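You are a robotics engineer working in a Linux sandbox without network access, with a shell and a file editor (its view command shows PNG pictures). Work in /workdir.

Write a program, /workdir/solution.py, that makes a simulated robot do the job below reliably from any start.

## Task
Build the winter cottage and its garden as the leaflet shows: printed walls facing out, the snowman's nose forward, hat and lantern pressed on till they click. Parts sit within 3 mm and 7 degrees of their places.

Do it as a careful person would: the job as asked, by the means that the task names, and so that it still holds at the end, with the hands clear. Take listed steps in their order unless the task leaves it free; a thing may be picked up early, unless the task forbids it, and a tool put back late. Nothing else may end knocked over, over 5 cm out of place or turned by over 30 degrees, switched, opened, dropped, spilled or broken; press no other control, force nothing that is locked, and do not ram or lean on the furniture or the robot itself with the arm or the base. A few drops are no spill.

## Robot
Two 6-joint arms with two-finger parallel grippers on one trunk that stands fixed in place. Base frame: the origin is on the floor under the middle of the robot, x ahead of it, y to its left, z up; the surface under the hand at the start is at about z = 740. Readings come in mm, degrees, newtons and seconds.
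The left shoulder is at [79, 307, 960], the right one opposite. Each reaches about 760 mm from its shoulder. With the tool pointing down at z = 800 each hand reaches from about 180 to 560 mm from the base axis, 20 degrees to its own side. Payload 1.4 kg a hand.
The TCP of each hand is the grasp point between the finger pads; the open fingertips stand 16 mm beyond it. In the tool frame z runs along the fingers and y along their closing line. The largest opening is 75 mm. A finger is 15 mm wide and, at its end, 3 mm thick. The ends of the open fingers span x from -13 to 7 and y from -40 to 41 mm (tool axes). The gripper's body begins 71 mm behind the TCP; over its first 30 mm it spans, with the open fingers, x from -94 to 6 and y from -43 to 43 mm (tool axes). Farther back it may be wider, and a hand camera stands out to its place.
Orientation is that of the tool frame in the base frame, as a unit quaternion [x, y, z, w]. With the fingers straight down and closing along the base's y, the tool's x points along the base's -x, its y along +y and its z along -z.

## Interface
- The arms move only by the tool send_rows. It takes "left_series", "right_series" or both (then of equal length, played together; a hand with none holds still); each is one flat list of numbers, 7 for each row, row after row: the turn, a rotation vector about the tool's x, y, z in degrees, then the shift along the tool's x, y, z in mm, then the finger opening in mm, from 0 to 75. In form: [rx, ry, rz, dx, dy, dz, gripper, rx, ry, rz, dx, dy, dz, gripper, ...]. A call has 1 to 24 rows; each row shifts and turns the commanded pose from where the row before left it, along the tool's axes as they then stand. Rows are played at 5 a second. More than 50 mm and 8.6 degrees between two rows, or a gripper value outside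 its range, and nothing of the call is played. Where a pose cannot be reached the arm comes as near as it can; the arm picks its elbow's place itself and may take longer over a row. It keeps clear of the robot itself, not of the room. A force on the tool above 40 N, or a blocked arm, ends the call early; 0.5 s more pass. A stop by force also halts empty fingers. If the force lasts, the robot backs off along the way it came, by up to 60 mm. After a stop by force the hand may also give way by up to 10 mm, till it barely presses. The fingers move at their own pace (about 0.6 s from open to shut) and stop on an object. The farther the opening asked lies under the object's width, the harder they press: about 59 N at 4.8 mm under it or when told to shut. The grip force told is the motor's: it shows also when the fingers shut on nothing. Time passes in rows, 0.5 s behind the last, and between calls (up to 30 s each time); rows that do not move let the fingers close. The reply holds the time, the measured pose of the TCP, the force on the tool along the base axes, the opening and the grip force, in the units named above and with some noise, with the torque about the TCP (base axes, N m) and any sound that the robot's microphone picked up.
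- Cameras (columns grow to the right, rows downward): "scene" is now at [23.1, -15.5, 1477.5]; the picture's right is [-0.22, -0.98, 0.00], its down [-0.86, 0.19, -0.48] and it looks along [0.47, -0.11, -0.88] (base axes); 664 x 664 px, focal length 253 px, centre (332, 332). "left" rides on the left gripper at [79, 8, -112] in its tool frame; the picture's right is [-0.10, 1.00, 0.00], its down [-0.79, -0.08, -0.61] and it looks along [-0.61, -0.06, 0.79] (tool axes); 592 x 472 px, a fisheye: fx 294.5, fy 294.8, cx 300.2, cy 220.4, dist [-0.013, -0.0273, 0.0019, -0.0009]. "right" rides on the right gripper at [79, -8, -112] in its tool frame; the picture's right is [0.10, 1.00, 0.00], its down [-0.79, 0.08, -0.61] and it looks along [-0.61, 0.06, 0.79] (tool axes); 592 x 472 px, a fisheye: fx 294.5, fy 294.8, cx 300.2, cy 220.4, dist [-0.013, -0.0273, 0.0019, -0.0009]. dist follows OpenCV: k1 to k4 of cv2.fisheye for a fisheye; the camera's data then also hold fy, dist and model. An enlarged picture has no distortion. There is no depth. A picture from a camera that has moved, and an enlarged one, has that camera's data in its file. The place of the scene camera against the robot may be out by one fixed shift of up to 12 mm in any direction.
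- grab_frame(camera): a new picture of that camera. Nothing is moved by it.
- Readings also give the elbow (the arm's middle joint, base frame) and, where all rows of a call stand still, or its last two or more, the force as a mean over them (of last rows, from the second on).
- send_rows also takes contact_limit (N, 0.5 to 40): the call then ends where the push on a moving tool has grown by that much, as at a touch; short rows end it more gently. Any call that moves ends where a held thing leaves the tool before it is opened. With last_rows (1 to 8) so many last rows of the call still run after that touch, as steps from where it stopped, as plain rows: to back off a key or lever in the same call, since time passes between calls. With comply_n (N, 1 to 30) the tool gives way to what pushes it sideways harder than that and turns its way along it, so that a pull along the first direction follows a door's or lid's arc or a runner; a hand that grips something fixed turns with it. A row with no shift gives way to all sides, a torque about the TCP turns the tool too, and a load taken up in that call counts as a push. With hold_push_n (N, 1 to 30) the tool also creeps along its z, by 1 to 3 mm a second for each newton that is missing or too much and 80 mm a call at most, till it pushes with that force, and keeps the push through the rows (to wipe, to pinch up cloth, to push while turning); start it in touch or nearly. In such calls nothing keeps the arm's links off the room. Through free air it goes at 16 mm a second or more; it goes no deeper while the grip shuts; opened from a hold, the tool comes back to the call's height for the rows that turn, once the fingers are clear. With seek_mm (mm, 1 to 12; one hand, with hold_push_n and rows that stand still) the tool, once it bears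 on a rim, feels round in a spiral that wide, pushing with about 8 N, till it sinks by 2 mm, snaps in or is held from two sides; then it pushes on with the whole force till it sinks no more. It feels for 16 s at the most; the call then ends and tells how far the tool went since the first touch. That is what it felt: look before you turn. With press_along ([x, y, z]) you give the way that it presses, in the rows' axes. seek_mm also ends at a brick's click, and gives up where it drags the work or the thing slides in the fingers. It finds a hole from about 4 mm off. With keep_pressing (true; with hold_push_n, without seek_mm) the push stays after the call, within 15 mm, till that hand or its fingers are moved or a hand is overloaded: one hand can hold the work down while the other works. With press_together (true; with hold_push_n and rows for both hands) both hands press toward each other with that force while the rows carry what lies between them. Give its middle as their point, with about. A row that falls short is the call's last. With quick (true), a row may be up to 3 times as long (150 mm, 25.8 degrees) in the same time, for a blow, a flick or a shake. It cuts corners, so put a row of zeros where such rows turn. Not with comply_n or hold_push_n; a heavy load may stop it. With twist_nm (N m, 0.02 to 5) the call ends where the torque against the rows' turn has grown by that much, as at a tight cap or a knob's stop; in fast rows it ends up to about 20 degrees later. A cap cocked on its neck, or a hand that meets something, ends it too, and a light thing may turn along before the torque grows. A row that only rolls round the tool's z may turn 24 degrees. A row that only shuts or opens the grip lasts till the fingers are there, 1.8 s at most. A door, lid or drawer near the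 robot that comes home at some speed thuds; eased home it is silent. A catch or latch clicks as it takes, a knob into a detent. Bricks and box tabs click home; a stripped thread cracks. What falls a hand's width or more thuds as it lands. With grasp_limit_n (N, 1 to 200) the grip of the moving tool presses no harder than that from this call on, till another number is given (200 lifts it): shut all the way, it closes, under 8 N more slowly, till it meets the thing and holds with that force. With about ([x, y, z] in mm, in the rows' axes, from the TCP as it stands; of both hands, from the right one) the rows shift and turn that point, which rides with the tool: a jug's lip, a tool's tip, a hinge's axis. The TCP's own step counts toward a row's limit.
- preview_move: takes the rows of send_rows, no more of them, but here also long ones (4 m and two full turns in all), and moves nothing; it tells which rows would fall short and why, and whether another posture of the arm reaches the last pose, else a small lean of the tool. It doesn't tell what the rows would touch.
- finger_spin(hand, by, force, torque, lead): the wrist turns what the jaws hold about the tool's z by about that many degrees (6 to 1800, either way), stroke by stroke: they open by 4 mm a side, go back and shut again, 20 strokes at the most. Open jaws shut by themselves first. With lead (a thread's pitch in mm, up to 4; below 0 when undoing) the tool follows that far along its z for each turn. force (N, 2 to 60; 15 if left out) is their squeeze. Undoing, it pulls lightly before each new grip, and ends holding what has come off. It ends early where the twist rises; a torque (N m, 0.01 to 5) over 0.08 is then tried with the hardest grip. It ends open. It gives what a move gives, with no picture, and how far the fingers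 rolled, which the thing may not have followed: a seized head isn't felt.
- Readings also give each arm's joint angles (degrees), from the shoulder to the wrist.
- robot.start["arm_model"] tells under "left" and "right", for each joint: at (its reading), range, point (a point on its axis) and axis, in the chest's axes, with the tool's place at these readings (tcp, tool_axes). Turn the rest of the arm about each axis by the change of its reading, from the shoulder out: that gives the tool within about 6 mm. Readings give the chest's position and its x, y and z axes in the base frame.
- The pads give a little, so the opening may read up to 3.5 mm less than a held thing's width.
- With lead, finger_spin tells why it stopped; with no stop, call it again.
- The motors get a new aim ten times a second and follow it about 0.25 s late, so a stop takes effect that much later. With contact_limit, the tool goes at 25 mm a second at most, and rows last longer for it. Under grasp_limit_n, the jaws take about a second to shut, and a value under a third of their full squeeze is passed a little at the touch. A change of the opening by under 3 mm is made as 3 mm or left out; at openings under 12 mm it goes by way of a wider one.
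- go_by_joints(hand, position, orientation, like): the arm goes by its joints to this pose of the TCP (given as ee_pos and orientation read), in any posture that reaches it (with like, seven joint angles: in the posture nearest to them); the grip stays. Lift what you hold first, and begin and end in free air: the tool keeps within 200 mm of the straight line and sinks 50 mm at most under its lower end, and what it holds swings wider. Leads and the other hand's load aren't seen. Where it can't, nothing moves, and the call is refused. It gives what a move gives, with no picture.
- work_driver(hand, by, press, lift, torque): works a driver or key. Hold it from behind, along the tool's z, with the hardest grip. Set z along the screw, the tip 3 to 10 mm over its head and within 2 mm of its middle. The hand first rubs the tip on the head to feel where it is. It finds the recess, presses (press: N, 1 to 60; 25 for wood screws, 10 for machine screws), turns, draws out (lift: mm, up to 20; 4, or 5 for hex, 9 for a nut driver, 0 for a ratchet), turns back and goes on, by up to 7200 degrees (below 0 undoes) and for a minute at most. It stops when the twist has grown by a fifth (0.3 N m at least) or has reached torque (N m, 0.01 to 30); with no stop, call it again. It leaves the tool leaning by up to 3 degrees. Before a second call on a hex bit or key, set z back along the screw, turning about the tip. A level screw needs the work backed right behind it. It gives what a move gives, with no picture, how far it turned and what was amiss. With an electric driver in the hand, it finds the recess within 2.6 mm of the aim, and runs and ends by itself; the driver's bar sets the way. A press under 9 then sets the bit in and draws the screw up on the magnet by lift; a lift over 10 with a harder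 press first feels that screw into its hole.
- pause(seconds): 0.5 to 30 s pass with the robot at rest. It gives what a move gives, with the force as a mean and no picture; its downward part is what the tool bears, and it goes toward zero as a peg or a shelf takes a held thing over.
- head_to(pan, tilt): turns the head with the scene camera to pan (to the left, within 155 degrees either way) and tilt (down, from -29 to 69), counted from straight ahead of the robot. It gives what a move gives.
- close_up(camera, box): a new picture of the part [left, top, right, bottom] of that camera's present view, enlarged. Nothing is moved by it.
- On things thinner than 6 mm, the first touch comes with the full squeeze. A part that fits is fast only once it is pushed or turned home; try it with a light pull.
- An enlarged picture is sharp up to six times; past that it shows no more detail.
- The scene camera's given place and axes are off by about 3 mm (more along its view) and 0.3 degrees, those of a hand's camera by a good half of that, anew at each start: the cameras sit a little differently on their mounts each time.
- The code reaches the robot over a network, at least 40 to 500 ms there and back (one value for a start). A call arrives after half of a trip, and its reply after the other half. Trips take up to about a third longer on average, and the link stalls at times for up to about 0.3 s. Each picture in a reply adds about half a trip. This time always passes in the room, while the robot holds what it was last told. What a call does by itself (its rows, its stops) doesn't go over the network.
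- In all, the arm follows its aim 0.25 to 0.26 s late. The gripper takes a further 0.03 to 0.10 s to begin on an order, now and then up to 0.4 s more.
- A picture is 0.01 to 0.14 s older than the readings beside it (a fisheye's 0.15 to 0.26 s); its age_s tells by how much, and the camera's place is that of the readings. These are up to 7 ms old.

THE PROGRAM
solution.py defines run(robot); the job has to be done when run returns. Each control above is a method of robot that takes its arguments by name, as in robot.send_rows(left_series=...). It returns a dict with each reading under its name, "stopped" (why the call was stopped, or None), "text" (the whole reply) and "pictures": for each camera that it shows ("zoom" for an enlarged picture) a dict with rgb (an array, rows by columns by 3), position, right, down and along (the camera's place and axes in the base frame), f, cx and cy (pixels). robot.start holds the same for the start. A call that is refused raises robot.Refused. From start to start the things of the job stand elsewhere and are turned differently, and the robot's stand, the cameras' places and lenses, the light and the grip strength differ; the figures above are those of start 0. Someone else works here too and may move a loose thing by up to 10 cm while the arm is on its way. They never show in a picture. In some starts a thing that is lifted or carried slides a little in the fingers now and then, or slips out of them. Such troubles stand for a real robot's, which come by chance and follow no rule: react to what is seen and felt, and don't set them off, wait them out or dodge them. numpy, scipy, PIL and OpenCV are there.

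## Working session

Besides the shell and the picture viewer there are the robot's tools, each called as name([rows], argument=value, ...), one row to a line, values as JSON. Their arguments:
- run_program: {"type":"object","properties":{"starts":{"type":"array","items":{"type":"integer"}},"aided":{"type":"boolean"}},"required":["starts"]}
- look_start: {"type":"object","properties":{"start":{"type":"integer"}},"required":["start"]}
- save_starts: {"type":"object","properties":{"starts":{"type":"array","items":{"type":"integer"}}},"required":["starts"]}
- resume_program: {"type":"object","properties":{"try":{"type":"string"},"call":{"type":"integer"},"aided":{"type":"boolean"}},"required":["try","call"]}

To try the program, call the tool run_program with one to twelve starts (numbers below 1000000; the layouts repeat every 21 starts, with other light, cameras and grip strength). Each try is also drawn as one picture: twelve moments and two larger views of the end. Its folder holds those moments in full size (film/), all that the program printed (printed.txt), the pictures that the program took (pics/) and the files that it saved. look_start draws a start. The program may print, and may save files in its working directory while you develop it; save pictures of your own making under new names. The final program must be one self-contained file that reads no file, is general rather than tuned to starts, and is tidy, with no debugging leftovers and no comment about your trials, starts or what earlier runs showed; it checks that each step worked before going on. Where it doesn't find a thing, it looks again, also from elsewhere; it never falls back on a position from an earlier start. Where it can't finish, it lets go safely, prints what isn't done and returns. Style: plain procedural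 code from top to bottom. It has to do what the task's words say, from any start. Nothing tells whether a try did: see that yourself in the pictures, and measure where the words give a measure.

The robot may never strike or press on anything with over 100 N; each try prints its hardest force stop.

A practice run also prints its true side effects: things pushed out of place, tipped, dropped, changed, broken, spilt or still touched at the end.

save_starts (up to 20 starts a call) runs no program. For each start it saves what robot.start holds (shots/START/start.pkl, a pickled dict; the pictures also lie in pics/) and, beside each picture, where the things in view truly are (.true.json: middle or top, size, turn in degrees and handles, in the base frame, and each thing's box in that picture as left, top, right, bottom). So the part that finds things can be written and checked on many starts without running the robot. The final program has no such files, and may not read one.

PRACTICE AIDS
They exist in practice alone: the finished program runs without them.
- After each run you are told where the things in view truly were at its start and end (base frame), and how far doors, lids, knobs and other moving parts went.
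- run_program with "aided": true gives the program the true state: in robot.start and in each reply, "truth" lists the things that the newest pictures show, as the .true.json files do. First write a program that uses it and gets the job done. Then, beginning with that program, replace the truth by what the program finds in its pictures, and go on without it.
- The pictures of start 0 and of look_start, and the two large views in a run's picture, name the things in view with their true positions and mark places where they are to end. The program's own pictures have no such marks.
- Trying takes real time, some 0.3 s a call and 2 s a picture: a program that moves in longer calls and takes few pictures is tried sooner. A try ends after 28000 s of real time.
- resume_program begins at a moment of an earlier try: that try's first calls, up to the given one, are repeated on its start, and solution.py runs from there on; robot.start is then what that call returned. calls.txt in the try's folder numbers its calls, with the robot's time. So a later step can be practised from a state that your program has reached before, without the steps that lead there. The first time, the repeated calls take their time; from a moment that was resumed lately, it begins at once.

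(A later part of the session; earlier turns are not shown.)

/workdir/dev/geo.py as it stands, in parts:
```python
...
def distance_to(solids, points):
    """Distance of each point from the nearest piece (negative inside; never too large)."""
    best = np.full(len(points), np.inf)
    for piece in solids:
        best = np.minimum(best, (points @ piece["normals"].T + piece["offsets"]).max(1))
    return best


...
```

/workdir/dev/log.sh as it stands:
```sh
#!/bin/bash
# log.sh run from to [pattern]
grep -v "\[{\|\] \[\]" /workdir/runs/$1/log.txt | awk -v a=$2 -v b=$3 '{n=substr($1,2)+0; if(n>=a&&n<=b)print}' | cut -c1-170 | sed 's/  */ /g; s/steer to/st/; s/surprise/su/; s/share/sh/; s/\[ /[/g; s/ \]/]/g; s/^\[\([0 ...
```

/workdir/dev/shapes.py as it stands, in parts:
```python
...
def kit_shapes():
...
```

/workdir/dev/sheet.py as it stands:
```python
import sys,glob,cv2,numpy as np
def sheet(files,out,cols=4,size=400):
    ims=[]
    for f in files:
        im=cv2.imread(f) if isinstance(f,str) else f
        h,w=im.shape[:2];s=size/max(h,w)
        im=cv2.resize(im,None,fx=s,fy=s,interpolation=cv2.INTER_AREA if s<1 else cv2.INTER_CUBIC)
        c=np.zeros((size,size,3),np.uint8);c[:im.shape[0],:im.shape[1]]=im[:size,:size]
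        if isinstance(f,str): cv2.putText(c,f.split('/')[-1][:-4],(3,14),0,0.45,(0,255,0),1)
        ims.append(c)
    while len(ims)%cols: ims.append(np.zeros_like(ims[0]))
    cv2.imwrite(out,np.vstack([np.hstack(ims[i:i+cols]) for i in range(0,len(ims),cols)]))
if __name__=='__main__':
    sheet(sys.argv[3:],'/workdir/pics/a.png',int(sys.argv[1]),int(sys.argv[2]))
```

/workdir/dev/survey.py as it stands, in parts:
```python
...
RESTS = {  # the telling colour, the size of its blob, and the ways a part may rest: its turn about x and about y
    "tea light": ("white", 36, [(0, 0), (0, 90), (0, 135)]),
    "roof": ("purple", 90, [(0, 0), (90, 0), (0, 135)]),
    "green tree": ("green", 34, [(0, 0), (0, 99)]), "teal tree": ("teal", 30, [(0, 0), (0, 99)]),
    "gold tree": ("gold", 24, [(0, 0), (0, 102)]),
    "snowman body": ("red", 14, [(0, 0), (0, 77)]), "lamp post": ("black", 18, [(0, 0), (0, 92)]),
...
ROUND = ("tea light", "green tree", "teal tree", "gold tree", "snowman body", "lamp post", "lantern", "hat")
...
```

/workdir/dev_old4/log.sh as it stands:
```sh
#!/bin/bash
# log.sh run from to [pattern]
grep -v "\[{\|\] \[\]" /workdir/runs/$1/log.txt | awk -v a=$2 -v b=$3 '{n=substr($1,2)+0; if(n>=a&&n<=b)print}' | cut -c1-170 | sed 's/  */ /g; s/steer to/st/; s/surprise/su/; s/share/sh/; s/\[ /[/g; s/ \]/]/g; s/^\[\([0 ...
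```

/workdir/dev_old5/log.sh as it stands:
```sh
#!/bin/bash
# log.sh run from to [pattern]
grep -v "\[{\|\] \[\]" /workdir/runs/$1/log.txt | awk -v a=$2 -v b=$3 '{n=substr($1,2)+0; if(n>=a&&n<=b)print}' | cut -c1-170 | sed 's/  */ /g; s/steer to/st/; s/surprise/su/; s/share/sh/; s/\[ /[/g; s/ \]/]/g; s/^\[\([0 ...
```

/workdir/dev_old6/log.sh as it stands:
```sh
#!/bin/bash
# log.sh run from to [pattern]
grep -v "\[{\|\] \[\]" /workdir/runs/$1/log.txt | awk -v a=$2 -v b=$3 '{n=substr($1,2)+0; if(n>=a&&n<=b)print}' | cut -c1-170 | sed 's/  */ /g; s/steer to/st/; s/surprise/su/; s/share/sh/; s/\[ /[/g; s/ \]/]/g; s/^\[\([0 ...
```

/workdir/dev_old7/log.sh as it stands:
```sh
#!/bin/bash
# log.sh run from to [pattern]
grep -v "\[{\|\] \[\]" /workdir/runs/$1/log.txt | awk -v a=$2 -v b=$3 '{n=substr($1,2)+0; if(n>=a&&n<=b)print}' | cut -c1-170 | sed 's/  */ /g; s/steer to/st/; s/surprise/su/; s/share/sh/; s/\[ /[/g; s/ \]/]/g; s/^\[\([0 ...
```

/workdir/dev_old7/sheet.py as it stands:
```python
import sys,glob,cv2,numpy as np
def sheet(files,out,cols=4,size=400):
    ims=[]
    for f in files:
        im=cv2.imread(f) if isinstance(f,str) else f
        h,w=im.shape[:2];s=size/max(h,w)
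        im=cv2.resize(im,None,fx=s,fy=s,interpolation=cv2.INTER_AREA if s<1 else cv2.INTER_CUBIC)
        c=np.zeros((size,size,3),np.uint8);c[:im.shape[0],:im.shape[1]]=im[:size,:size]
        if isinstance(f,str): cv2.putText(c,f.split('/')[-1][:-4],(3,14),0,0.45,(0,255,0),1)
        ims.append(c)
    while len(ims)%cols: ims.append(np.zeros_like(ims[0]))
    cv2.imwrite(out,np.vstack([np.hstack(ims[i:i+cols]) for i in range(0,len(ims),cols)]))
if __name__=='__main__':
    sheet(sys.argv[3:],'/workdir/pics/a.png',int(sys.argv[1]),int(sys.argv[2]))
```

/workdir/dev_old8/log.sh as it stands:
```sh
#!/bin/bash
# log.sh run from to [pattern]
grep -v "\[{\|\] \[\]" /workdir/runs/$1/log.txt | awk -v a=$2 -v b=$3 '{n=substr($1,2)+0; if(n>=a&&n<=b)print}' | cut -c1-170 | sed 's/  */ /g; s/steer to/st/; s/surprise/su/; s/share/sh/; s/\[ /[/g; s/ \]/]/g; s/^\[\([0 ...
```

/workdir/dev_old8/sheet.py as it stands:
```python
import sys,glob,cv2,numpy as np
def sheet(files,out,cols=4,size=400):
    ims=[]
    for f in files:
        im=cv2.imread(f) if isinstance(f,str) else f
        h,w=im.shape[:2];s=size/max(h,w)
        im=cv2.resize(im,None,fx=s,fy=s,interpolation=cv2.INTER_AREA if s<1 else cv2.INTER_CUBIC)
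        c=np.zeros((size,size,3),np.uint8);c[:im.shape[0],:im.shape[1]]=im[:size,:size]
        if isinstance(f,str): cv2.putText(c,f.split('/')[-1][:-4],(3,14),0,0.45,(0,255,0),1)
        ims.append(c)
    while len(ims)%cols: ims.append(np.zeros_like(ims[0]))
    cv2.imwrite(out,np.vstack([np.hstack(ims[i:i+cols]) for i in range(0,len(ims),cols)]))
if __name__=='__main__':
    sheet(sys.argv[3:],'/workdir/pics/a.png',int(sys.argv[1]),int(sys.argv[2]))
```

View /workdir/pics/a.png

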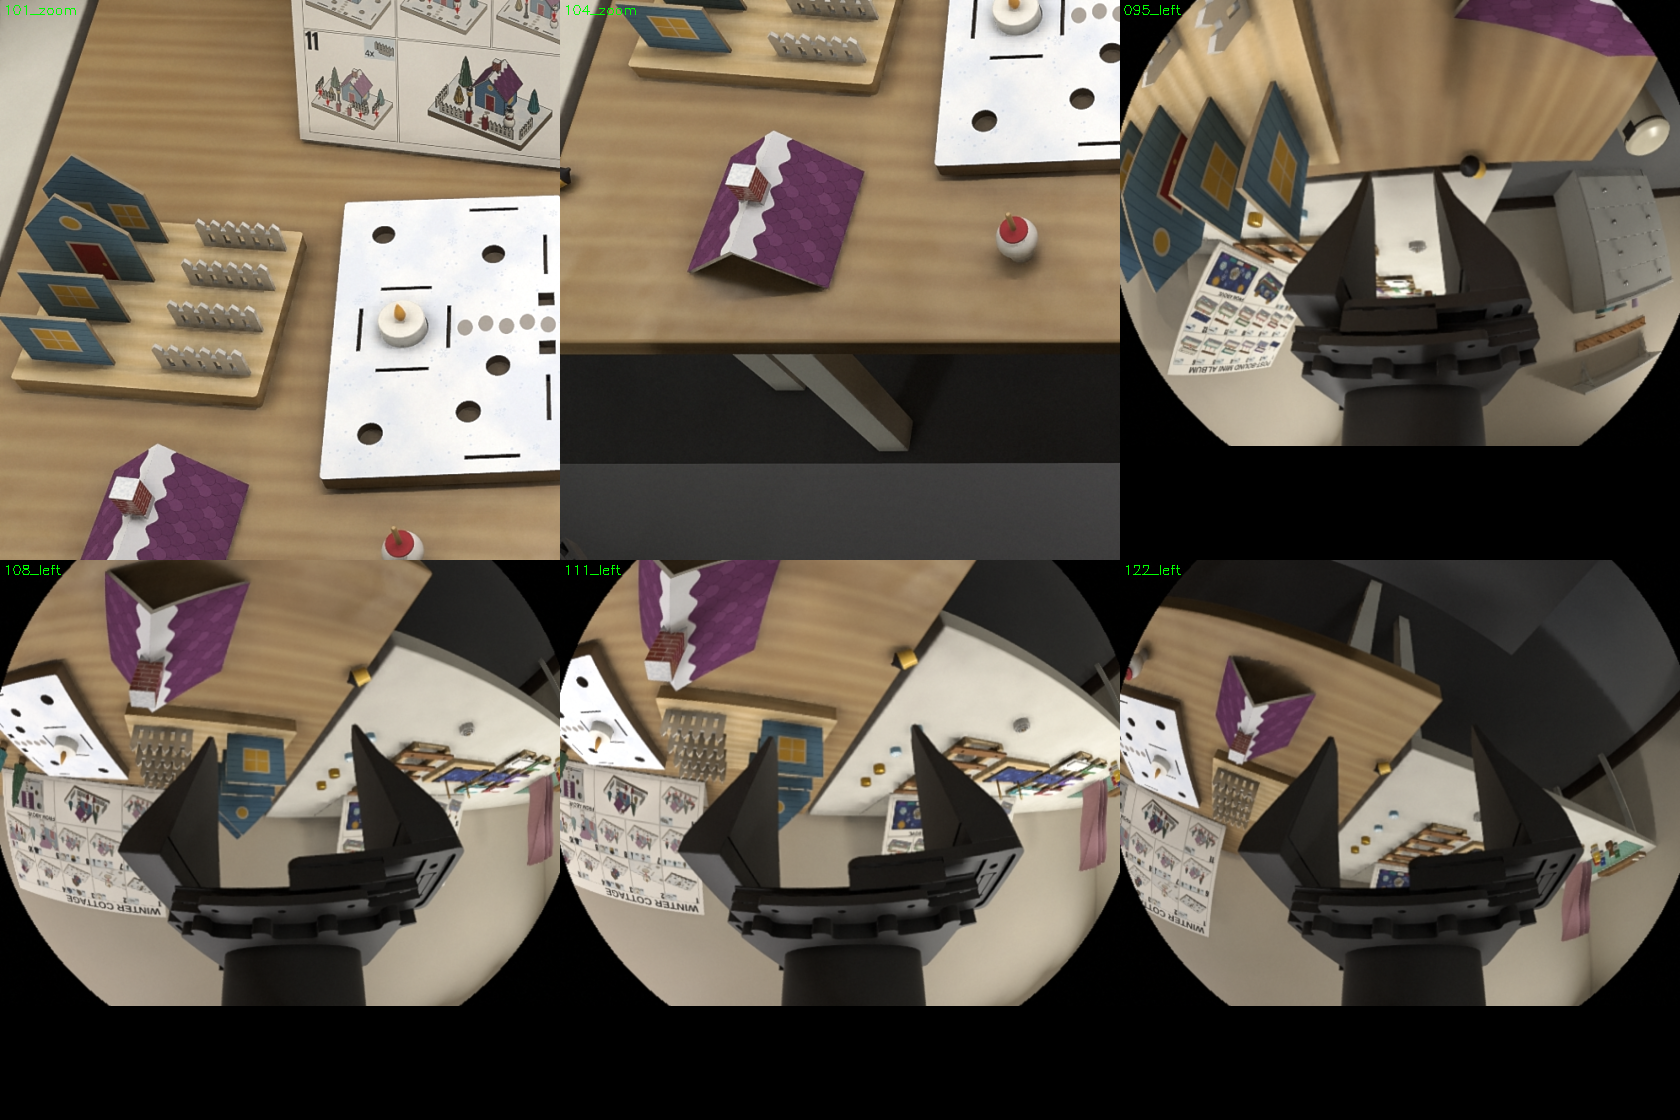

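```bash
cd /workdir; dev/log.sh 033_start115 540 720 | grep -v "inch \|fit base\|fit rack\|fit holder\|ASTRAY" | cut -c1-140 | head -120 | tail -85; cat /tmp/t3_*.txt | sed 's/np.float64//g' | sort -n | cut -c1-170
```

```text
558 fit held lamp post sh 0.69 n 59 col 0.00 su 1.0 d [0.2 -0.8 -3.] [0.1 1. -0.1]
565 dip to [0. 2. 10.9 0. 5.] off [-1.9 -0.2 11.]
565 touch 0.1 trim [-0.6 0. 1.1]
566 st [0. 0. 4.] off [-0.4 -0.8 9.7] [1.0, 0.3, 5.8] 6.6
567 st [-0.4 -0.8 16.] off [-1. -0.6 15.1] [0.4, 0.5, -3.2] 6.6
567 GAVE UP lamp post
575 fit held lamp post sh 0.75 n 59 col 0.00 su 1.4 d [-0.3 0.6 -0.3] [-1.4 -0.7 -0.1]
580 st [0 0 -2] off [-1.5 10.4 20.4] [2.9, -0.7, 11.2] 6.6
583 plan lamp post right goal 5.8 [-5. 48. 87. 49. 81. 64.]
586 fit lamp post sh 0.60 n 181 col 0.70 su 0.6 d [-0.7 0.3 0.1] [0.2 0. 0.]
586 fit lamp post sh 0.60 n 181 col 0.70 su 2.4 d [6.9 2.6 0.4] [0.1 -0. 0.]
589 gripped lamp post 9.8 32.8
595 fit held lamp post sh 0.70 n 76 col 0.00 su 1.5 d [-1.1 -0.1 0.7] [-0.1 -0.8 -0.]
602 dip to [0. 0. 10. 0. 0.] off [-1. 3.2 5.6]
603 st [-1. 3.2 4.] off [-1.5 2.9 6.6] [5.0, 6.3, -1.2] 9.8
604 st [-0.8 1.5 -2.] off [-0.5 3.5 4.6] [-2.8, -2.0, 10.9] 9.8
605 st [0. 0. -0.4 0. 0.] off [-2.9 -1.9 4.3] [-3.6, -2.8, 7.2] 9.8
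606 st [-1.4 -0.9 -2.] off [-3.1 -2.1 4.2] [-1.5, 0.8, 11.1] 9.8
607 st [0. 0. -0.8 0. 0.] off [-5.5 -3.4 4.6] [-1.9, -1.8, 6.2] 9.8
608 st [-5.5 -3.4 16.] off [-5.8 -4.6 17.4] [-0.3, -0.8, -2.3] 9.8
611 fit held lamp post sh 0.74 n 63 col 0.00 su 1.6 d [-0.7 0.1 0.8] [0.1 -1.4 0.1]
611 fit held lamp post sh 0.81 n 86 col 0.00 su 1.5 d [3.1 -0.8 4.5] [-0.6 -3. 0.2]
611 SLID True
613 dip to [0. 2. 10.9 0. 5.] off [-0.6 3.2 9.7]
613 touch -1.2 trim [0.5 -0. -0.9]
614 st [0. 0. 4.] off [-1.5 -6.7 10.] [-0.4, 1.4, 6.9] 9.8
615 st [-1.5 -6.7 16.] off [-1.5 -6.4 13.6] [-2.8, -2.8, 0.2] 9.8
618 fit held lamp post sh 0.75 n 68 col 0.00 su 1.9 d [-1.1 0. 0.9] [0.3 -1.1 -0.1]
618 fit held lamp post sh 0.36 n 67 col 0.00 su 3.0 d [-0.4 0.1 2.3] [8. 22.2 2.]
618 SLID False
620 dip to [0. -2. 10.9 0. -5.] off [0.1 1.4 6.2]
620 touch -2.5 trim [1. -0.1 -1.9]
621 st [0. 0. 4.] off [-2.6 0.9 7.6] [0.0, -0.9, 5.6] 9.8
622 st [-2.6 0.9 16.] off [-4. -0.8 17.6] [0.6, 1.7, -3.4] 9.8
625 fit held lamp post sh 0.72 n 64 col 0.00 su 1.7 d [-0.7 0. 0.8] [0.1 -1.6 0.]
625 fit held lamp post sh 0.50 n 38 col 0.00 su 2.8 d [3.7 -1.2 -0.6] [7.1 20.1 -0.]
629 dip to [0. 0. 10. 0. 0.] off [0.4 1.4 7.2]
630 st [0.4 1.4 4.] off [1.5 0.3 2.3] [0.1, 0.2, 2.8] 9.8
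631 st [0.7 0.1 -2.] off [0.7 0.7 -2.5] [-1.9, -4.9, 5.6] 9.8
631 IN lamp post attempt 3 high -2.5
636 fit lamp post sh 0.69 n 146 col 0.57 su 1.3 d [0.1 -0.6 0.8] [0.2 -0.1 -0.]
636 check lamp post shift 1.0 angle 0.2 True
636 RESULT lamp post True
637 CHECKPOINT lantern cpu 99 MB 228
637 plan lantern right None 33.9 [22. 28. 129. 33. 90. -55.]
641 fit lantern sh 0.82 n 129 col 0.62 su 0.8 d [1.4 -0. 0.1] [0. 0.1 2.5]
641 fit lantern sh 0.83 n 129 col 0.62 su 1.2 d [-0.8 -3. 0.] [0. 0.2 2.5]
644 gripped lantern 20.6 16.6
646 STOPPED stopped in row 21 (right hand): the held thing left the tool; the commanded pose is now the measured one
646 TEXT heard: thud
648 LOST lantern 0.0 [300.25 -31.37 859.98]
658 search lantern None 0.4 [303.44 -22.64 766.51] None
662 fit lantern sh 0.39 n 129 col 0.44 su 1.4 d [-1. 2. 0.4] [-0.5 -7.1 5.4]
662 fit lantern sh 0.60 n 129 col 0.22 su 2.6 d [-8.9 -0.3 4.5] [0.1 2.3 3.5]
662 other lantern 0.26 against 0.26 [9. 10. 93.]
668 fit lantern sh 0.38 n 129 col 0.48 su 1.4 d [-1. -2.1 1.3] [-0. -0.2 0.2]
668 fit lantern sh 0.40 n 128 col 0.46 su 2.7 d [-0.3 -5.7 3.2] [0.1 0.1 -0.2]
668 other lantern 0.35 against 0.28 [8. 9. 93.]
671 fit lantern sh 0.25 n 129 col 0.46 su 1.1 d [0.5 -3.7 1.5] [-0.4 0. -2.7]
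671 fit lantern sh 0.34 n 100 col 0.34 su 1.5 d [-3.7 0. -3.9] [-2.7 0. 4.]
671 other lantern 0.30 against 0.21 [16. 5. 133.]
674 fit lantern sh 0.42 n 125 col 0.53 su 0.7 d [1.5 1.5 -0.6] [1.4 -0.4 2.4]
674 fit lantern sh 0.41 n 130 col 0.56 su 0.7 d [0. -2.4 0.8] [0.9 -0.3 1.6]
674 other lantern 0.30 against 0.34 [13. 8. 146.]
676 search lantern [297.4 -21.17 740.] 0.19 [289.32 -23.49 764.98] None
680 fit lantern sh 0.40 n 132 col 0.36 su 1.4 d [-2.2 -3.8 -1.3] [1.3 2. -5.3]
680 fit lantern sh 0.43 n 127 col 0.38 su 1.4 d [-0.2 1.2 -3.1] [1.8 4.3 -5.9]
680 other lantern 0.16 against 0.24 [12. 4. 88.]
686 fit lantern sh 0.33 n 114 col 0.53 su 0.8 d [-0.4 -0.2 -0.9] [-0. -0.1 -0.1]
686 fit lantern sh 0.33 n 128 col 0.42 su 0.5 d [-0.3 0.3 0.] [-0.1 0.4 -0.4]
686 other lantern 0.21 against 0.28 [9. 15. 88.]
688 search lantern [380. -89.79 740.] 0.11 [417.72 -276.46 747.13] None
690 search lantern [210. -89.79 740.] 0.18 [297.01 -12.35 757.93] None
693 fit lantern sh 0.47 n 95 col 0.08 su 4.0 d [-6.5 -10. -0.1] [-0. -0. 0.]
693 fit lantern sh 0.43 n 95 col 0.08 su 3.7 d [-0.3 -11. -0.1] [-0. -0. -0.]
693 other lantern 0.11 against 0.05 [275. 285. 84.]
698 search lantern [380. 80.21 740.] 0.0 None None
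700 search lantern [210. 80.21 740.] 0.11 [418.75 -471.08 744.83] None
704 search lantern [380. -259.79 740.] 0.14 [321.46 76.15 766.59] None
707 search lantern [210. -259.79 740.] 0.15 [435.19 -553.9 739.94] None
710 search lantern [380. 250.21 740.] 0.28 [752.04 337.17 743.7] None
714 fit lantern sh 0.33 n 106 col 0.38 su 1.3 d [1.5 -2.2 -0.1] [-5.1 -3.4 -5.6]
714 fit lantern sh 0.26 n 96 col 0.34 su 0.8 d [-0.4 1.8 0.] [-0.3 0.5 -4.6]
714 other lantern 0.23 against 0.20 [12. 12. 8.]
719 search lantern [210. 250.21 740.] 0.14 [157.66 320.31 751.7] None
0 0 [([534.0, -133.0], (-89.4)), ([547.0, 133.0], (-91.3)), ([550.0, -371.0], (-89.8))] [] 9s
1 1 [([496.0, -125.0], (-87.4)), ([542.0, 138.0], (-89.4)), ([536.0, -363.0], (-90.0))] [] 11s
1 22 [([499.0, -125.0], (-87.3)), ([545.0, 139.0], (-89.4)), ([540.0, -362.0], (-89.9))] [] 7s
2 2 [([440.0, -46.0], (-95.5)), ([444.0, 209.0], (-86.8)), ([454.0, -301.0], (-90.4))] ['tea light:5?'] 8s
3 3 [([404.0, -63.0], (-97.5)), ([456.0, 214.0], (-84.9)), ([452.0, -311.0], (-89.9))] ['tea light:9?'] 9s
4 25 [([366.0, -62.0], (-90.2)), ([430.0, 219.0], (-92.1)), ([389.0, -316.0], (-90.0))] [] 9s
4 4 [([381.0, -67.0], (-89.7)), ([443.0, 214.0], (-91.6)), ([407.0, -322.0], (-89.6))] ['tea light:12?'] 10s
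5 26 [([440.0, -68.0], (-91.6)), ([501.0, 199.0], (-99.8)), ([493.0, -321.0], (-89.9))] ['snowman body:6?'] 8s
8 8 [([454.0, -71.0], (-98.2)), ([482.0, 213.0], (-91.8)), ([444.0, -317.0], (-90.9))] ['tea light:2?'] 8s
9 9 [([493.0, -68.0], (-88.9)), ([503.0, 209.0], (-86.6)), ([497.0, -315.0], (-89.8))] [] 8s
10 10 [([373.0, -67.0], (-90.1)), ([413.0, 204.0], (-92.5)), ([413.0, -338.0], (-85.4))] ['hat:none'] 11s
11 11 [([491.0, -116.0], (-84.7)), ([512.0, 172.0], (-89.2)), ([487.0, -367.0], (-89.6))] [] 9s
13 13 [([467.0, -49.0], (-89.9)), ([494.0, 217.0], (-89.7)), ([492.0, -304.0], (-89.7))] [] 9s
14 14 [([515.0, -106.0], (-90.0)), ([566.0, 152.0], (-90.5)), ([539.0, -361.0], (-89.8))] [] 10s
15 15 [([497.0, -45.0], (-91.9)), ([500.0, 203.0], (-88.2)), ([503.0, -315.0], (-89.8))] [] 10s
16 16 [([445.0, 9.0], (-91.2)), ([508.0, 257.0], (-91.1)), ([502.0, -259.0], (-89.7))] ['tea light:9?'] 8s
17 17 [([501.0, -60.0], (-94.3)), ([526.0, 209.0], (-94.5)), ([525.0, -327.0], (-95.2))] [] 8s
18 18 [([458.0, -80.0], (-94.0)), ([450.0, 216.0], (-91.3)), ([449.0, -323.0], (-89.7))] [] 8s
19 19 [([420.0, -22.0], (-88.8)), ([465.0, 261.0], (-92.4)), ([446.0, -274.0], (-90.0))] ['snowman body:none', 'tea light:9?', 'snowman head:562?'] 10s
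```

```bash
cd /workdir; r=runs/033_start115; python3 dev/sheet.py 5 330 $r/fit_0{662,668,671,674,680,686}_lantern.jpg $r/fit_05{4,5}*held*  $r/fit_0611*held* $r/fit_0618*held*;  dev/log.sh 033_start115 522 558 | grep -v "inch \|fit base\|fit rack\|fit holder\|ASTRAY" | cut -c1-140; grep -h "gripped lantern\|plan lantern" runs/03[13]*/log.txt | cut -c1-90 | paste - - | cut -c1-170
```

```text
524 dip to [0. 0. 10. 0. 0.] off [0.1 -0.4 10.4]
525 st [0.1 -0.4 4.] off [0.2 -1.3 10.5] [-2.7, -5.9, 6.0] 6.6
525 touch 0.9 trim [-0.6 0. 1.]
526 st [0.3 -1.3 16.] off [-0.7 -1.2 14.7] [0.1, -1.0, -2.0] 6.6
529 fit held lamp post sh 0.65 n 60 col 0.00 su 1.5 d [0.6 -0.4 -0.3] [0.9 1.5 0.1]
532 dip to [0. -2. 10.9 0. -5.] off [-0.4 0.5 10.6]
532 touch -0.3 trim [-0.6 0. 0.9]
533 st [0. 0. 4.] off [-0.8 -0.7 9.8] [-0.1, 1.3, 5.5] 6.6
534 st [-0.8 -0.7 16.] off [-0.9 -1.1 16.8] [-0.2, 0.5, -3.6] 6.6
537 fit held lamp post sh 0.77 n 63 col 0.00 su 1.6 d [0.6 -0.7 -0.4] [0.4 1.2 -0.1]
537 fit held lamp post sh 0.65 n 72 col 0.00 su 1.3 d [2. -2.7 -0.4] [5.4 5. -0.5]
544 dip to [0. 2. 10.9 0. 5.] off [-1. 0.2 11.2]
544 touch 0.3 trim [-0.6 0. 1.]
545 st [0. 0. 4.] off [0.1 -0.6 9.6] [-1.0, -2.5, 5.5] 6.6
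546 st [0.1 -0.6 16.] off [-1.2 -0.7 15.8] [0.9, 1.3, -4.1] 6.6
549 fit held lamp post sh 0.66 n 62 col 0.00 su 1.6 d [0.7 -0.6 -0.4] [0.7 1.3 0.]
553 dip to [0.9 0. 10. 0. 0.] off [-0.5 -0.7 10.2]
554 st [-0.5 -0.7 4.] off [-0.7 -1.2 10.2] [-1.6, -5.3, 6.1] 6.6
554 touch 0.6 trim [-0.6 0. 1.1]
555 st [-0.7 -1.2 16.] off [-0.7 -1.2 15.4] [0.0, -1.1, -4.1] 6.6
558 fit held lamp post sh 0.78 n 64 col 0.00 su 1.6 d [0.7 -0.8 -0.3] [0.3 1.1 -0.1]
558 fit held lamp post sh 0.69 n 59 col 0.00 su 1.0 d [0.2 -0.8 -3.] [0.1 1. -0.1]
[51 118s] plan lantern right None 31.0 [27. 64. 60. 26. 98. 27.]	[60 148s] gripped lantern 20.4 12.9
[490 916s] plan lantern right goal 7.6 [-11.  55.  94.  64.  96.  -9.]	[500 938s] gripped lantern 15.6 59.3
[471 1043s] plan lantern right goal 9.6 [ 18.  52.  91.  58. 101. -27.]	[479 1062s] gripped lantern 15.6 60.4
[409 818s] plan lantern left None 31.0 [62. 59. 68. 58. 87. 27.]	[419 849s] gripped lantern 12.9 55.5
[429 869s] plan lantern left goal 7.8 [ 53.  39. 126.  29. 120. -64.]	[435 885s] gripped lantern 15.8 54.8
[434 948s] plan lantern right goal 9.0 [43. 54. 91. 61. 80. 21.]	[441 964s] gripped lantern 15.5 55.2
[556 1081s] plan lantern right None 30.7 [  7.  28. 124.  20.  90.  -2.]	[562 1100s] gripped lantern 15.2 56.9
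[572 1121s] plan lantern right goal 7.9 [ 55.  47. 107.  41. 120. -61.]	[578 1132s] gripped lantern 15.6 57.3
[524 1000s] plan lantern right goal 10.2 [ 31.  34. 127.  21.  67.  86.]	[532 1018s] gripped lantern 15.6 59.7
[394 753s] plan lantern right None 29.5 [  8.  16. 146.   0.  90.   1.]	[400 773s] gripped lantern 15.2 56.8
[410 793s] plan lantern left goal 8.3 [ 58.  45. 113.  39. 119. -58.]	[420 820s] gripped lantern 15.5 57.5
[407 795s] plan lantern right None 29.6 [ 10.  21. 137.  15.  92.  12.]	[414 816s] gripped lantern 13.0 57.1
[423 832s] plan lantern right goal 7.8 [ 50.  37. 130.  25. 121. -66.]	[431 852s] gripped lantern 15.7 56.9
[463 1016s] plan lantern right goal 15.6 [  12.   23.  132.   29.   78. -111.]	[469 1033s] gripped lantern 12.7 52.5
[551 1068s] plan lantern right goal 7.7 [-26.  43. 117.  43.  66.  44.]	[557 1081s] gripped lantern 15.6 55.1
[488 915s] plan lantern left goal 8.6 [44. 52. 96. 31. 57. 92.]	[496 935s] gripped lantern 15.7 55.9
[467 900s] plan lantern right goal 24.3 [ 44.  36. 115.  34.  79.  63.]	[474 919s] gripped lantern 15.4 60.2
[71 174s] plan lantern left None 28.8 [-13.  40. 103.  29. 118.  76.]	[451 909s] plan lantern right None 31.7 [ 60.  23. 135.   1.  92. -16.]
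[459 938s] gripped lantern 20.5 14.4	[469 957s] plan lantern right goal 8.0 [ -7.  30. 146.   8.  57.  81.]
[478 974s] gripped lantern 15.6 50.7	[637 1229s] plan lantern right None 33.9 [ 22.  28. 129.  33.  90. -55.]
[644 1250s] gripped lantern 20.6 16.6	[468 1024s] plan lantern right goal 9.9 [ 22.  41. 115.  24.  62.  91.]
[477 1046s] gripped lantern 15.6 56.2	[428 908s] plan lantern left goal 11.7 [ 56.  63.  62.  62.  95. -39.]
[436 931s] gripped lantern 15.4 55.8	[50 122s] plan lantern right None 44.4 [26. 71. 54. 10. 94. 13.]
[57 147s] gripped lantern 20.4 15.5	[522 1037s] plan lantern right goal 7.9 [ 58.  49. 102.  45. 119. -58.]
[527 1048s] gripped lantern 15.6 59.8	[567 1218s] plan lantern right goal 8.4 [ 10.  44. 115.  32.  58.  72.]
[573 1234s] gripped lantern 15.5 50.4	[409 807s] plan lantern right None 35.2 [ 15.  76.  41.  57.  69. 107.]
[418 837s] gripped lantern 12.2 58.5	[431 868s] plan lantern right goal 7.7 [  6.  40. 124.  31.  60.  62.]
[438 885s] gripped lantern 15.7 59.3	[531 1147s] plan lantern right goal 9.6 [ 17.  52.  91.  57. 102. -28.]
[538 1163s] gripped lantern 15.3 59.7	[515 1110s] plan lantern right goal 24.8 [  9.  40. 106.  42.  90.  -0.]
[519 1126s] plan lantern right None 32.3 [ -6.  28. 130.  17.  78.  75.]	[525 1145s] gripped lantern 20.5 15.8
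[535 1168s] plan lantern right goal 7.9 [ 53.  45. 112.  37. 120. -63.]	[541 1181s] gripped lantern 15.7 56.9
```

View /workdir/pics/a.png

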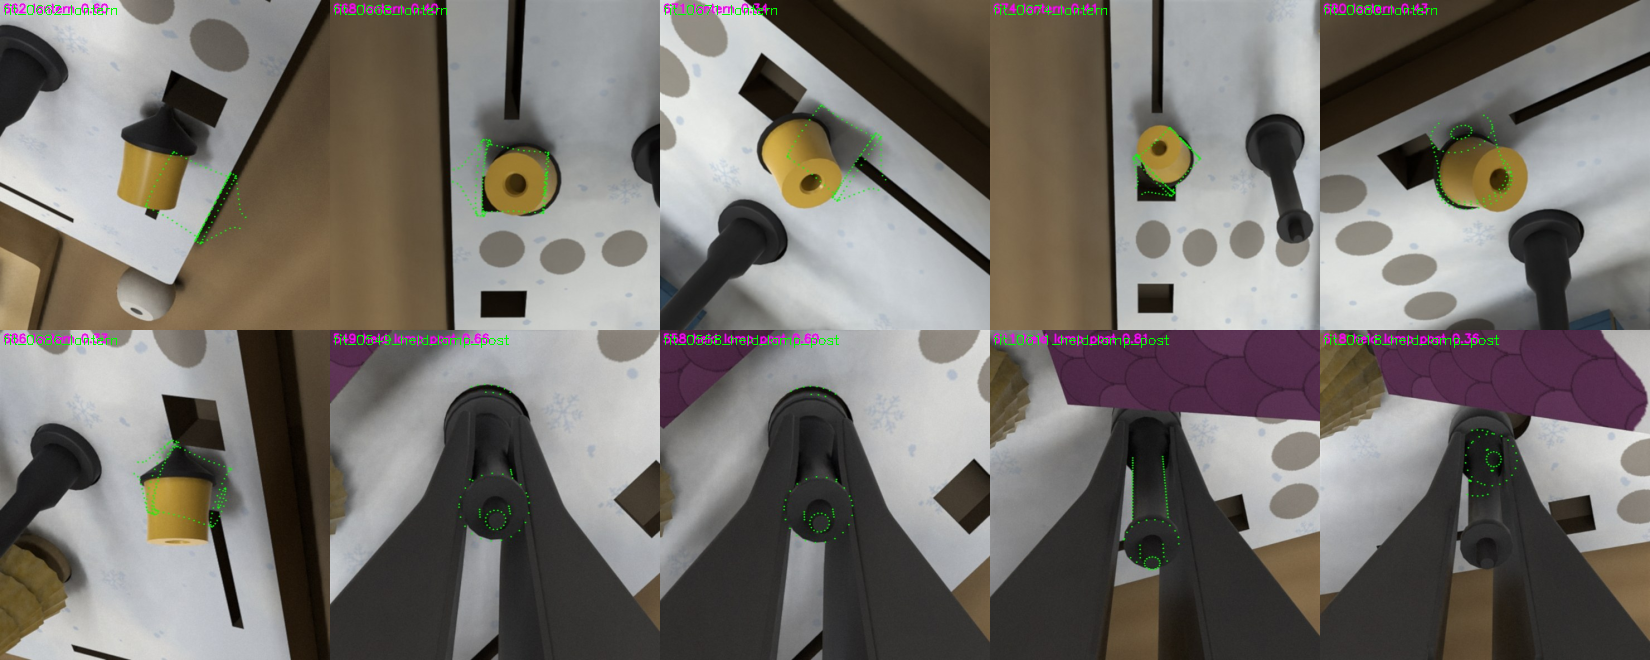

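```bash
cd /workdir; cat > /tmp/t4.py <<'EOF'
exec(open('/workdir/dev/lib.py').read())
from scipy.spatial import ConvexHull
F=kit_shapes()
rng=np.random.default_rng(0)
for k in ROUND+('snowman head','gate post'):
    f=F[k]; c=f['corners']
    P=rng.uniform(c.min(0),c.max(0),(40000,3)); P=P[distance_to(f['solids'],P)<0]; com=P.mean(0)
    r=np.hypot(c[:,0],c[:,1]) if k in ROUND else np.abs(c[:,0])
    pts=np.unique(np.round(np.vstack([np.c_[r,c[:,2]],np.c_[-r,c[:,2]]]),2),axis=0)
    h=ConvexHull(pts); v=pts[h.vertices]
    out=[]
    for a,b in zip(v,np.roll(v,-1,0)):
        L=np.linalg.norm(b-a); t=(b-a)/L; n=np.array([t[1],-t[0]])
        if n[0]<-1e-6 or L<1.5: continue
        s=(np.array([0,com[2]])-a)@t
        out.append('%.0f(L%.0f m%.1f)'%(np.degrees(np.arctan2(n[0],-n[1])),L,min(s,L-s)))
    print(k,'com %.1f'%com[2],RESTS[k][2],out)
EOF
python3 /tmp/t4.py; grep -n "lantern\|\"hat\"\|snowman head\|tea light" dev/shapes.py
```

```text
tea light com 9.0 [(0, 0), (0, 90), (0, 135)] ['0(L36 m18.0)', '90(L17 m8.0)', '133(L26 m6.3)']
green tree com 39.2 [(0, 0), (0, 99)] ['0(L17 m8.3)', '67(L19 m-12.4)', '97(L17 m-5.9)', '99(L50 m6.4)', '115(L14 m-38.8)']
teal tree com 31.6 [(0, 0), (0, 99)] ['0(L17 m8.3)', '71(L19 m-7.5)', '99(L12 m-3.1)', '102(L37 m3.7)', '112(L14 m-30.2)']
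gold tree com 23.4 [(0, 0), (0, 102)] ['0(L17 m8.3)', '78(L18 m-2.1)', '102(L8 m0.2)', '104(L23 m0.3)', '111(L14 m-21.2)']
snowman body com 22.4 [(0, 0), (0, 77)] ['0(L17 m8.3)', '77(L22 m3.3)', '86(L4 m-1.1)', '103(L4 m-1.0)', '109(L35 m-3.4)', '180(L4 m2.0)']
lamp post com 19.3 [(0, 0), (0, 92)] ['0(L17 m8.3)', '90(L12 m-6.3)', '95(L51 m7.0)', '119(L6 m-36.7)', '180(L3 m1.3)']
lantern com 9.1 [(0, 83), (0, 0)] ['0(L13 m6.7)', '83(L13 m5.1)', '137(L10 m2.6)', '180(L2 m1.2)']
hat com 6.0 [(0, 0), (0, 180), (0, 106)] ['0(L21 m10.5)', '90(L2 m-4.4)', '106(L12 m5.2)', '180(L14 m7.0)']
snowman head com 8.5 [(0, 0), (0, 90), (-90, 0)] ['180(L13 m6.6)', '0(L13 m6.6)', '45(L3 m1.4)', '60(L3 m1.4)', '75(L3 m1.4)', '90(L3 m1.4)', '105(L3 m1.4)', '120(L3 m1.4)', '135(L3 m1.4)']
gate post com 23.3 [(0, 90), (0, 0)] ['0(L12 m6.0)', '90(L44 m20.7)', '108(L6 m-17.8)', '122(L2 m-20.2)', '143(L2 m-14.0)', '164(L2 m-6.1)']
151:        "fence": fence_shape(), "roof": roof_shape(), "gate post": gate_post_shape(), "snowman head": head_shape(),
154:        "tea light": turned_shape([(tube(18, 0, 17), "white"), ([(2, 17), (4, 24), (3, 30), (0.5, 36)], "orange")],
161:        "hat": turned_shape([(tube(10.5, 0, 1.6), "black"), ([(6.6, 1.6), (7, 13.5)], "black")],
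163:        "lantern": turned_shape([(tube(6.72, 0, 6), "yellow"), ([(6.72, 6), (7.5, 13.2)], "yellow"),
189:    steps = {"tea light": ("base", pose(None, RECESS + (-RECESS_DEPTH,))),
194:    for name, on, height in (("lantern", "lamp post", 64), ("snowman head", "snowman body", 39.5),
195:                             ("hat", "snowman body", 56.5)):
```

```bash
cd /workdir; cat /tmp/loose.py /tmp/cp.py; sed -n 1,135p dev/dev.py | grep -n "def \|pickle" ; ls runs/033_start115/*.pkl | tr '\n' ' '
```

```text
exec(open('/tmp/fits.py').read())
import re
def cp(run,n):
    ns=[int(f.split('cp_')[1][:-4]) for f in glob.glob(run+'/cp_*.pkl')]
    k=max([m for m in ns if m<=n] or [min(ns)])
    cell=pickle.load(open(run+'/cp_%d.pkl'%k,'rb'))
    cell.update(robot=None,forms=FORMS,grips={})
    for t in cell['things'].values(): t['form']=FORMS[t['kind']]; t.setdefault('fallen',False); t.setdefault('doubt',None)
    return cell
def cases(pattern='029_*'):
    out=[]
    for run in sorted(glob.glob('/workdir/runs/'+pattern)):
        vs={}
        for l in open(run+'/log.txt'):
            m=re.match(r'\[(\d+) \d+s\] vs (.*) true-mine \[(.*)\] tilt (\d+)/(\d+) yaw (-?\d+)/(-?\d+) foot,top \[(.*)\]',l)
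            if m: vs.setdefault((int(m[1]),m[2]),[]).append((np.array(m[3].split(),float),int(m[4]),int(m[5]),int(m[6]),np.array(m[8].split(),float)))
        seen=set()
        for e in entries(run):
            key=(e['n'],e['tag'])
            if e['tag'] in LOOSE and key in vs and key not in seen and e['file'] and 'zoom' in e['file']:
                seen.add(key); d,tt,tm,yaw,ft=vs[key][0]
                form=FORMS[e['tag']]
                foot=apply(e['T'],form['corners'])[:,2].min()+ft[0]
                if tt<2 and abs(foot-740)<2 and np.linalg.norm(d[:2])<25:
                    c=apply(e['T'],form['centre'])+d
                    R=e['T'][:3,:3] if tm<3 else np.eye(3)
                    T=pose(turn('z',heading(e['T']) if tm<3 else 0),(0,0,740)); T[:2,3]=c[:2]-apply(T,form['centre'])[:2]
                    out.append(dict(e,true=T,old=d))
    return out
def setup(e):
    cell=cp(e['run'],e['n']); name=e['tag']
    hand='left' if '_left' in e['files'][e['pic']-2] else 'right'
    wide,close=view_of(e,1),view_of(e)
    wide['wood']=close['wood']=cell['arms'][hand]['wood']
    hs=[(hand_shape(hand,GRIPS[name][2]+15),e['screens'][0][0],1.5),(PLATE,np.eye(4),5)]
    return cell,name,wide,close,hs
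import sys; sys.path.insert(0,'/workdir/dev')
import pickle, numpy as np
src=''.join(open('/workdir/dev/%s.py'%m).read() for m in 'head kin geo vis shapes find survey arm room plan look act job'.split())
exec(src)
np.set_printoptions(precision=2, suppress=True, linewidth=200)
def say(*a): print(*a)
def trace(*a): pass
trace_board=trace_inch=trace
FORMS=kit_shapes()
def load(path):
    cell = pickle.load(open('/workdir/runs/'+path, "rb"))
    cell.update(robot=None, forms=FORMS, grips={})
    for t in cell["things"].values(): t["form"] = cell["forms"][t["kind"]]; t.setdefault("fallen",False); t.setdefault("shifted",False); t.setdefault("doubt",None)
    for a in cell["arms"].values(): a["lens"]["rgb"] = np.zeros(a["lens"]["rgb"], np.uint8)
    return cell
def show(cell):
    for n,t in cell['things'].items():
        print('%-14s'%n, t['on'], None if t['T'] is None else (t['T'][:3,3].round(), round(heading(t['T'])), round(np.degrees(np.arccos(min(1,t['T'][2,2]))))), t['done'])
4:import pickle, time, copy, sys, os
10:    def __init__(s, robot):
13:    def __getattr__(s, name):
16:        def call(**k):
33:def say(*a):
37:def trace(tag, found, views, form, T, screens):
50:def true_frame():
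58:def versus(name, form, T):
71:def trace_board(tag, found, arm, views, marks, pivot):
84:def trace_miss(arm, T):
89:def trace_inch(arm, miss):
96:def checkpoint(cell, tag):
103:    pickle.dump(state, open("cp_%d.pkl" % DEV["n"], "wb"))
104:    pickle.dump(DEV["log"], open("fits.pkl", "wb"))
108:def restore(robot, path, n):
109:    cell = pickle.load(open(path, "rb"))
119:def truth(word):
123:def which_start(robot):
124:    d = pickle.load(open("/workdir/dev/starts.pkl", "rb"))
129:def run(robot):
runs/033_start115/cp_115.pkl runs/033_start115/cp_142.pkl runs/033_start115/cp_172.pkl runs/033_start115/cp_277.pkl runs/033_start115/cp_306.pkl runs/033_start115/cp_339.pkl runs/033_start115/cp_371.pkl runs/033_start115/cp_399.pkl runs/033_start115/cp_438.pkl runs/033_start115/cp_465.pkl runs/033_start115/cp_637.pkl runs/033_start115/cp_755.pkl runs/033_start115/cp_786.pkl runs/033_start115/cp_811.pkl runs/033_start115/cp_858.pkl runs/033_start115/cp_859.pkl runs/033_start115/cp_860.pkl runs/033_start115/cp_861.pkl runs/033_start115/cp_862.pkl runs/033_start115/cp_863.pkl runs/033_start115/cp_88.pkl runs/033_start115/cp_904.pkl runs/033_start115/fits.pkl 
```

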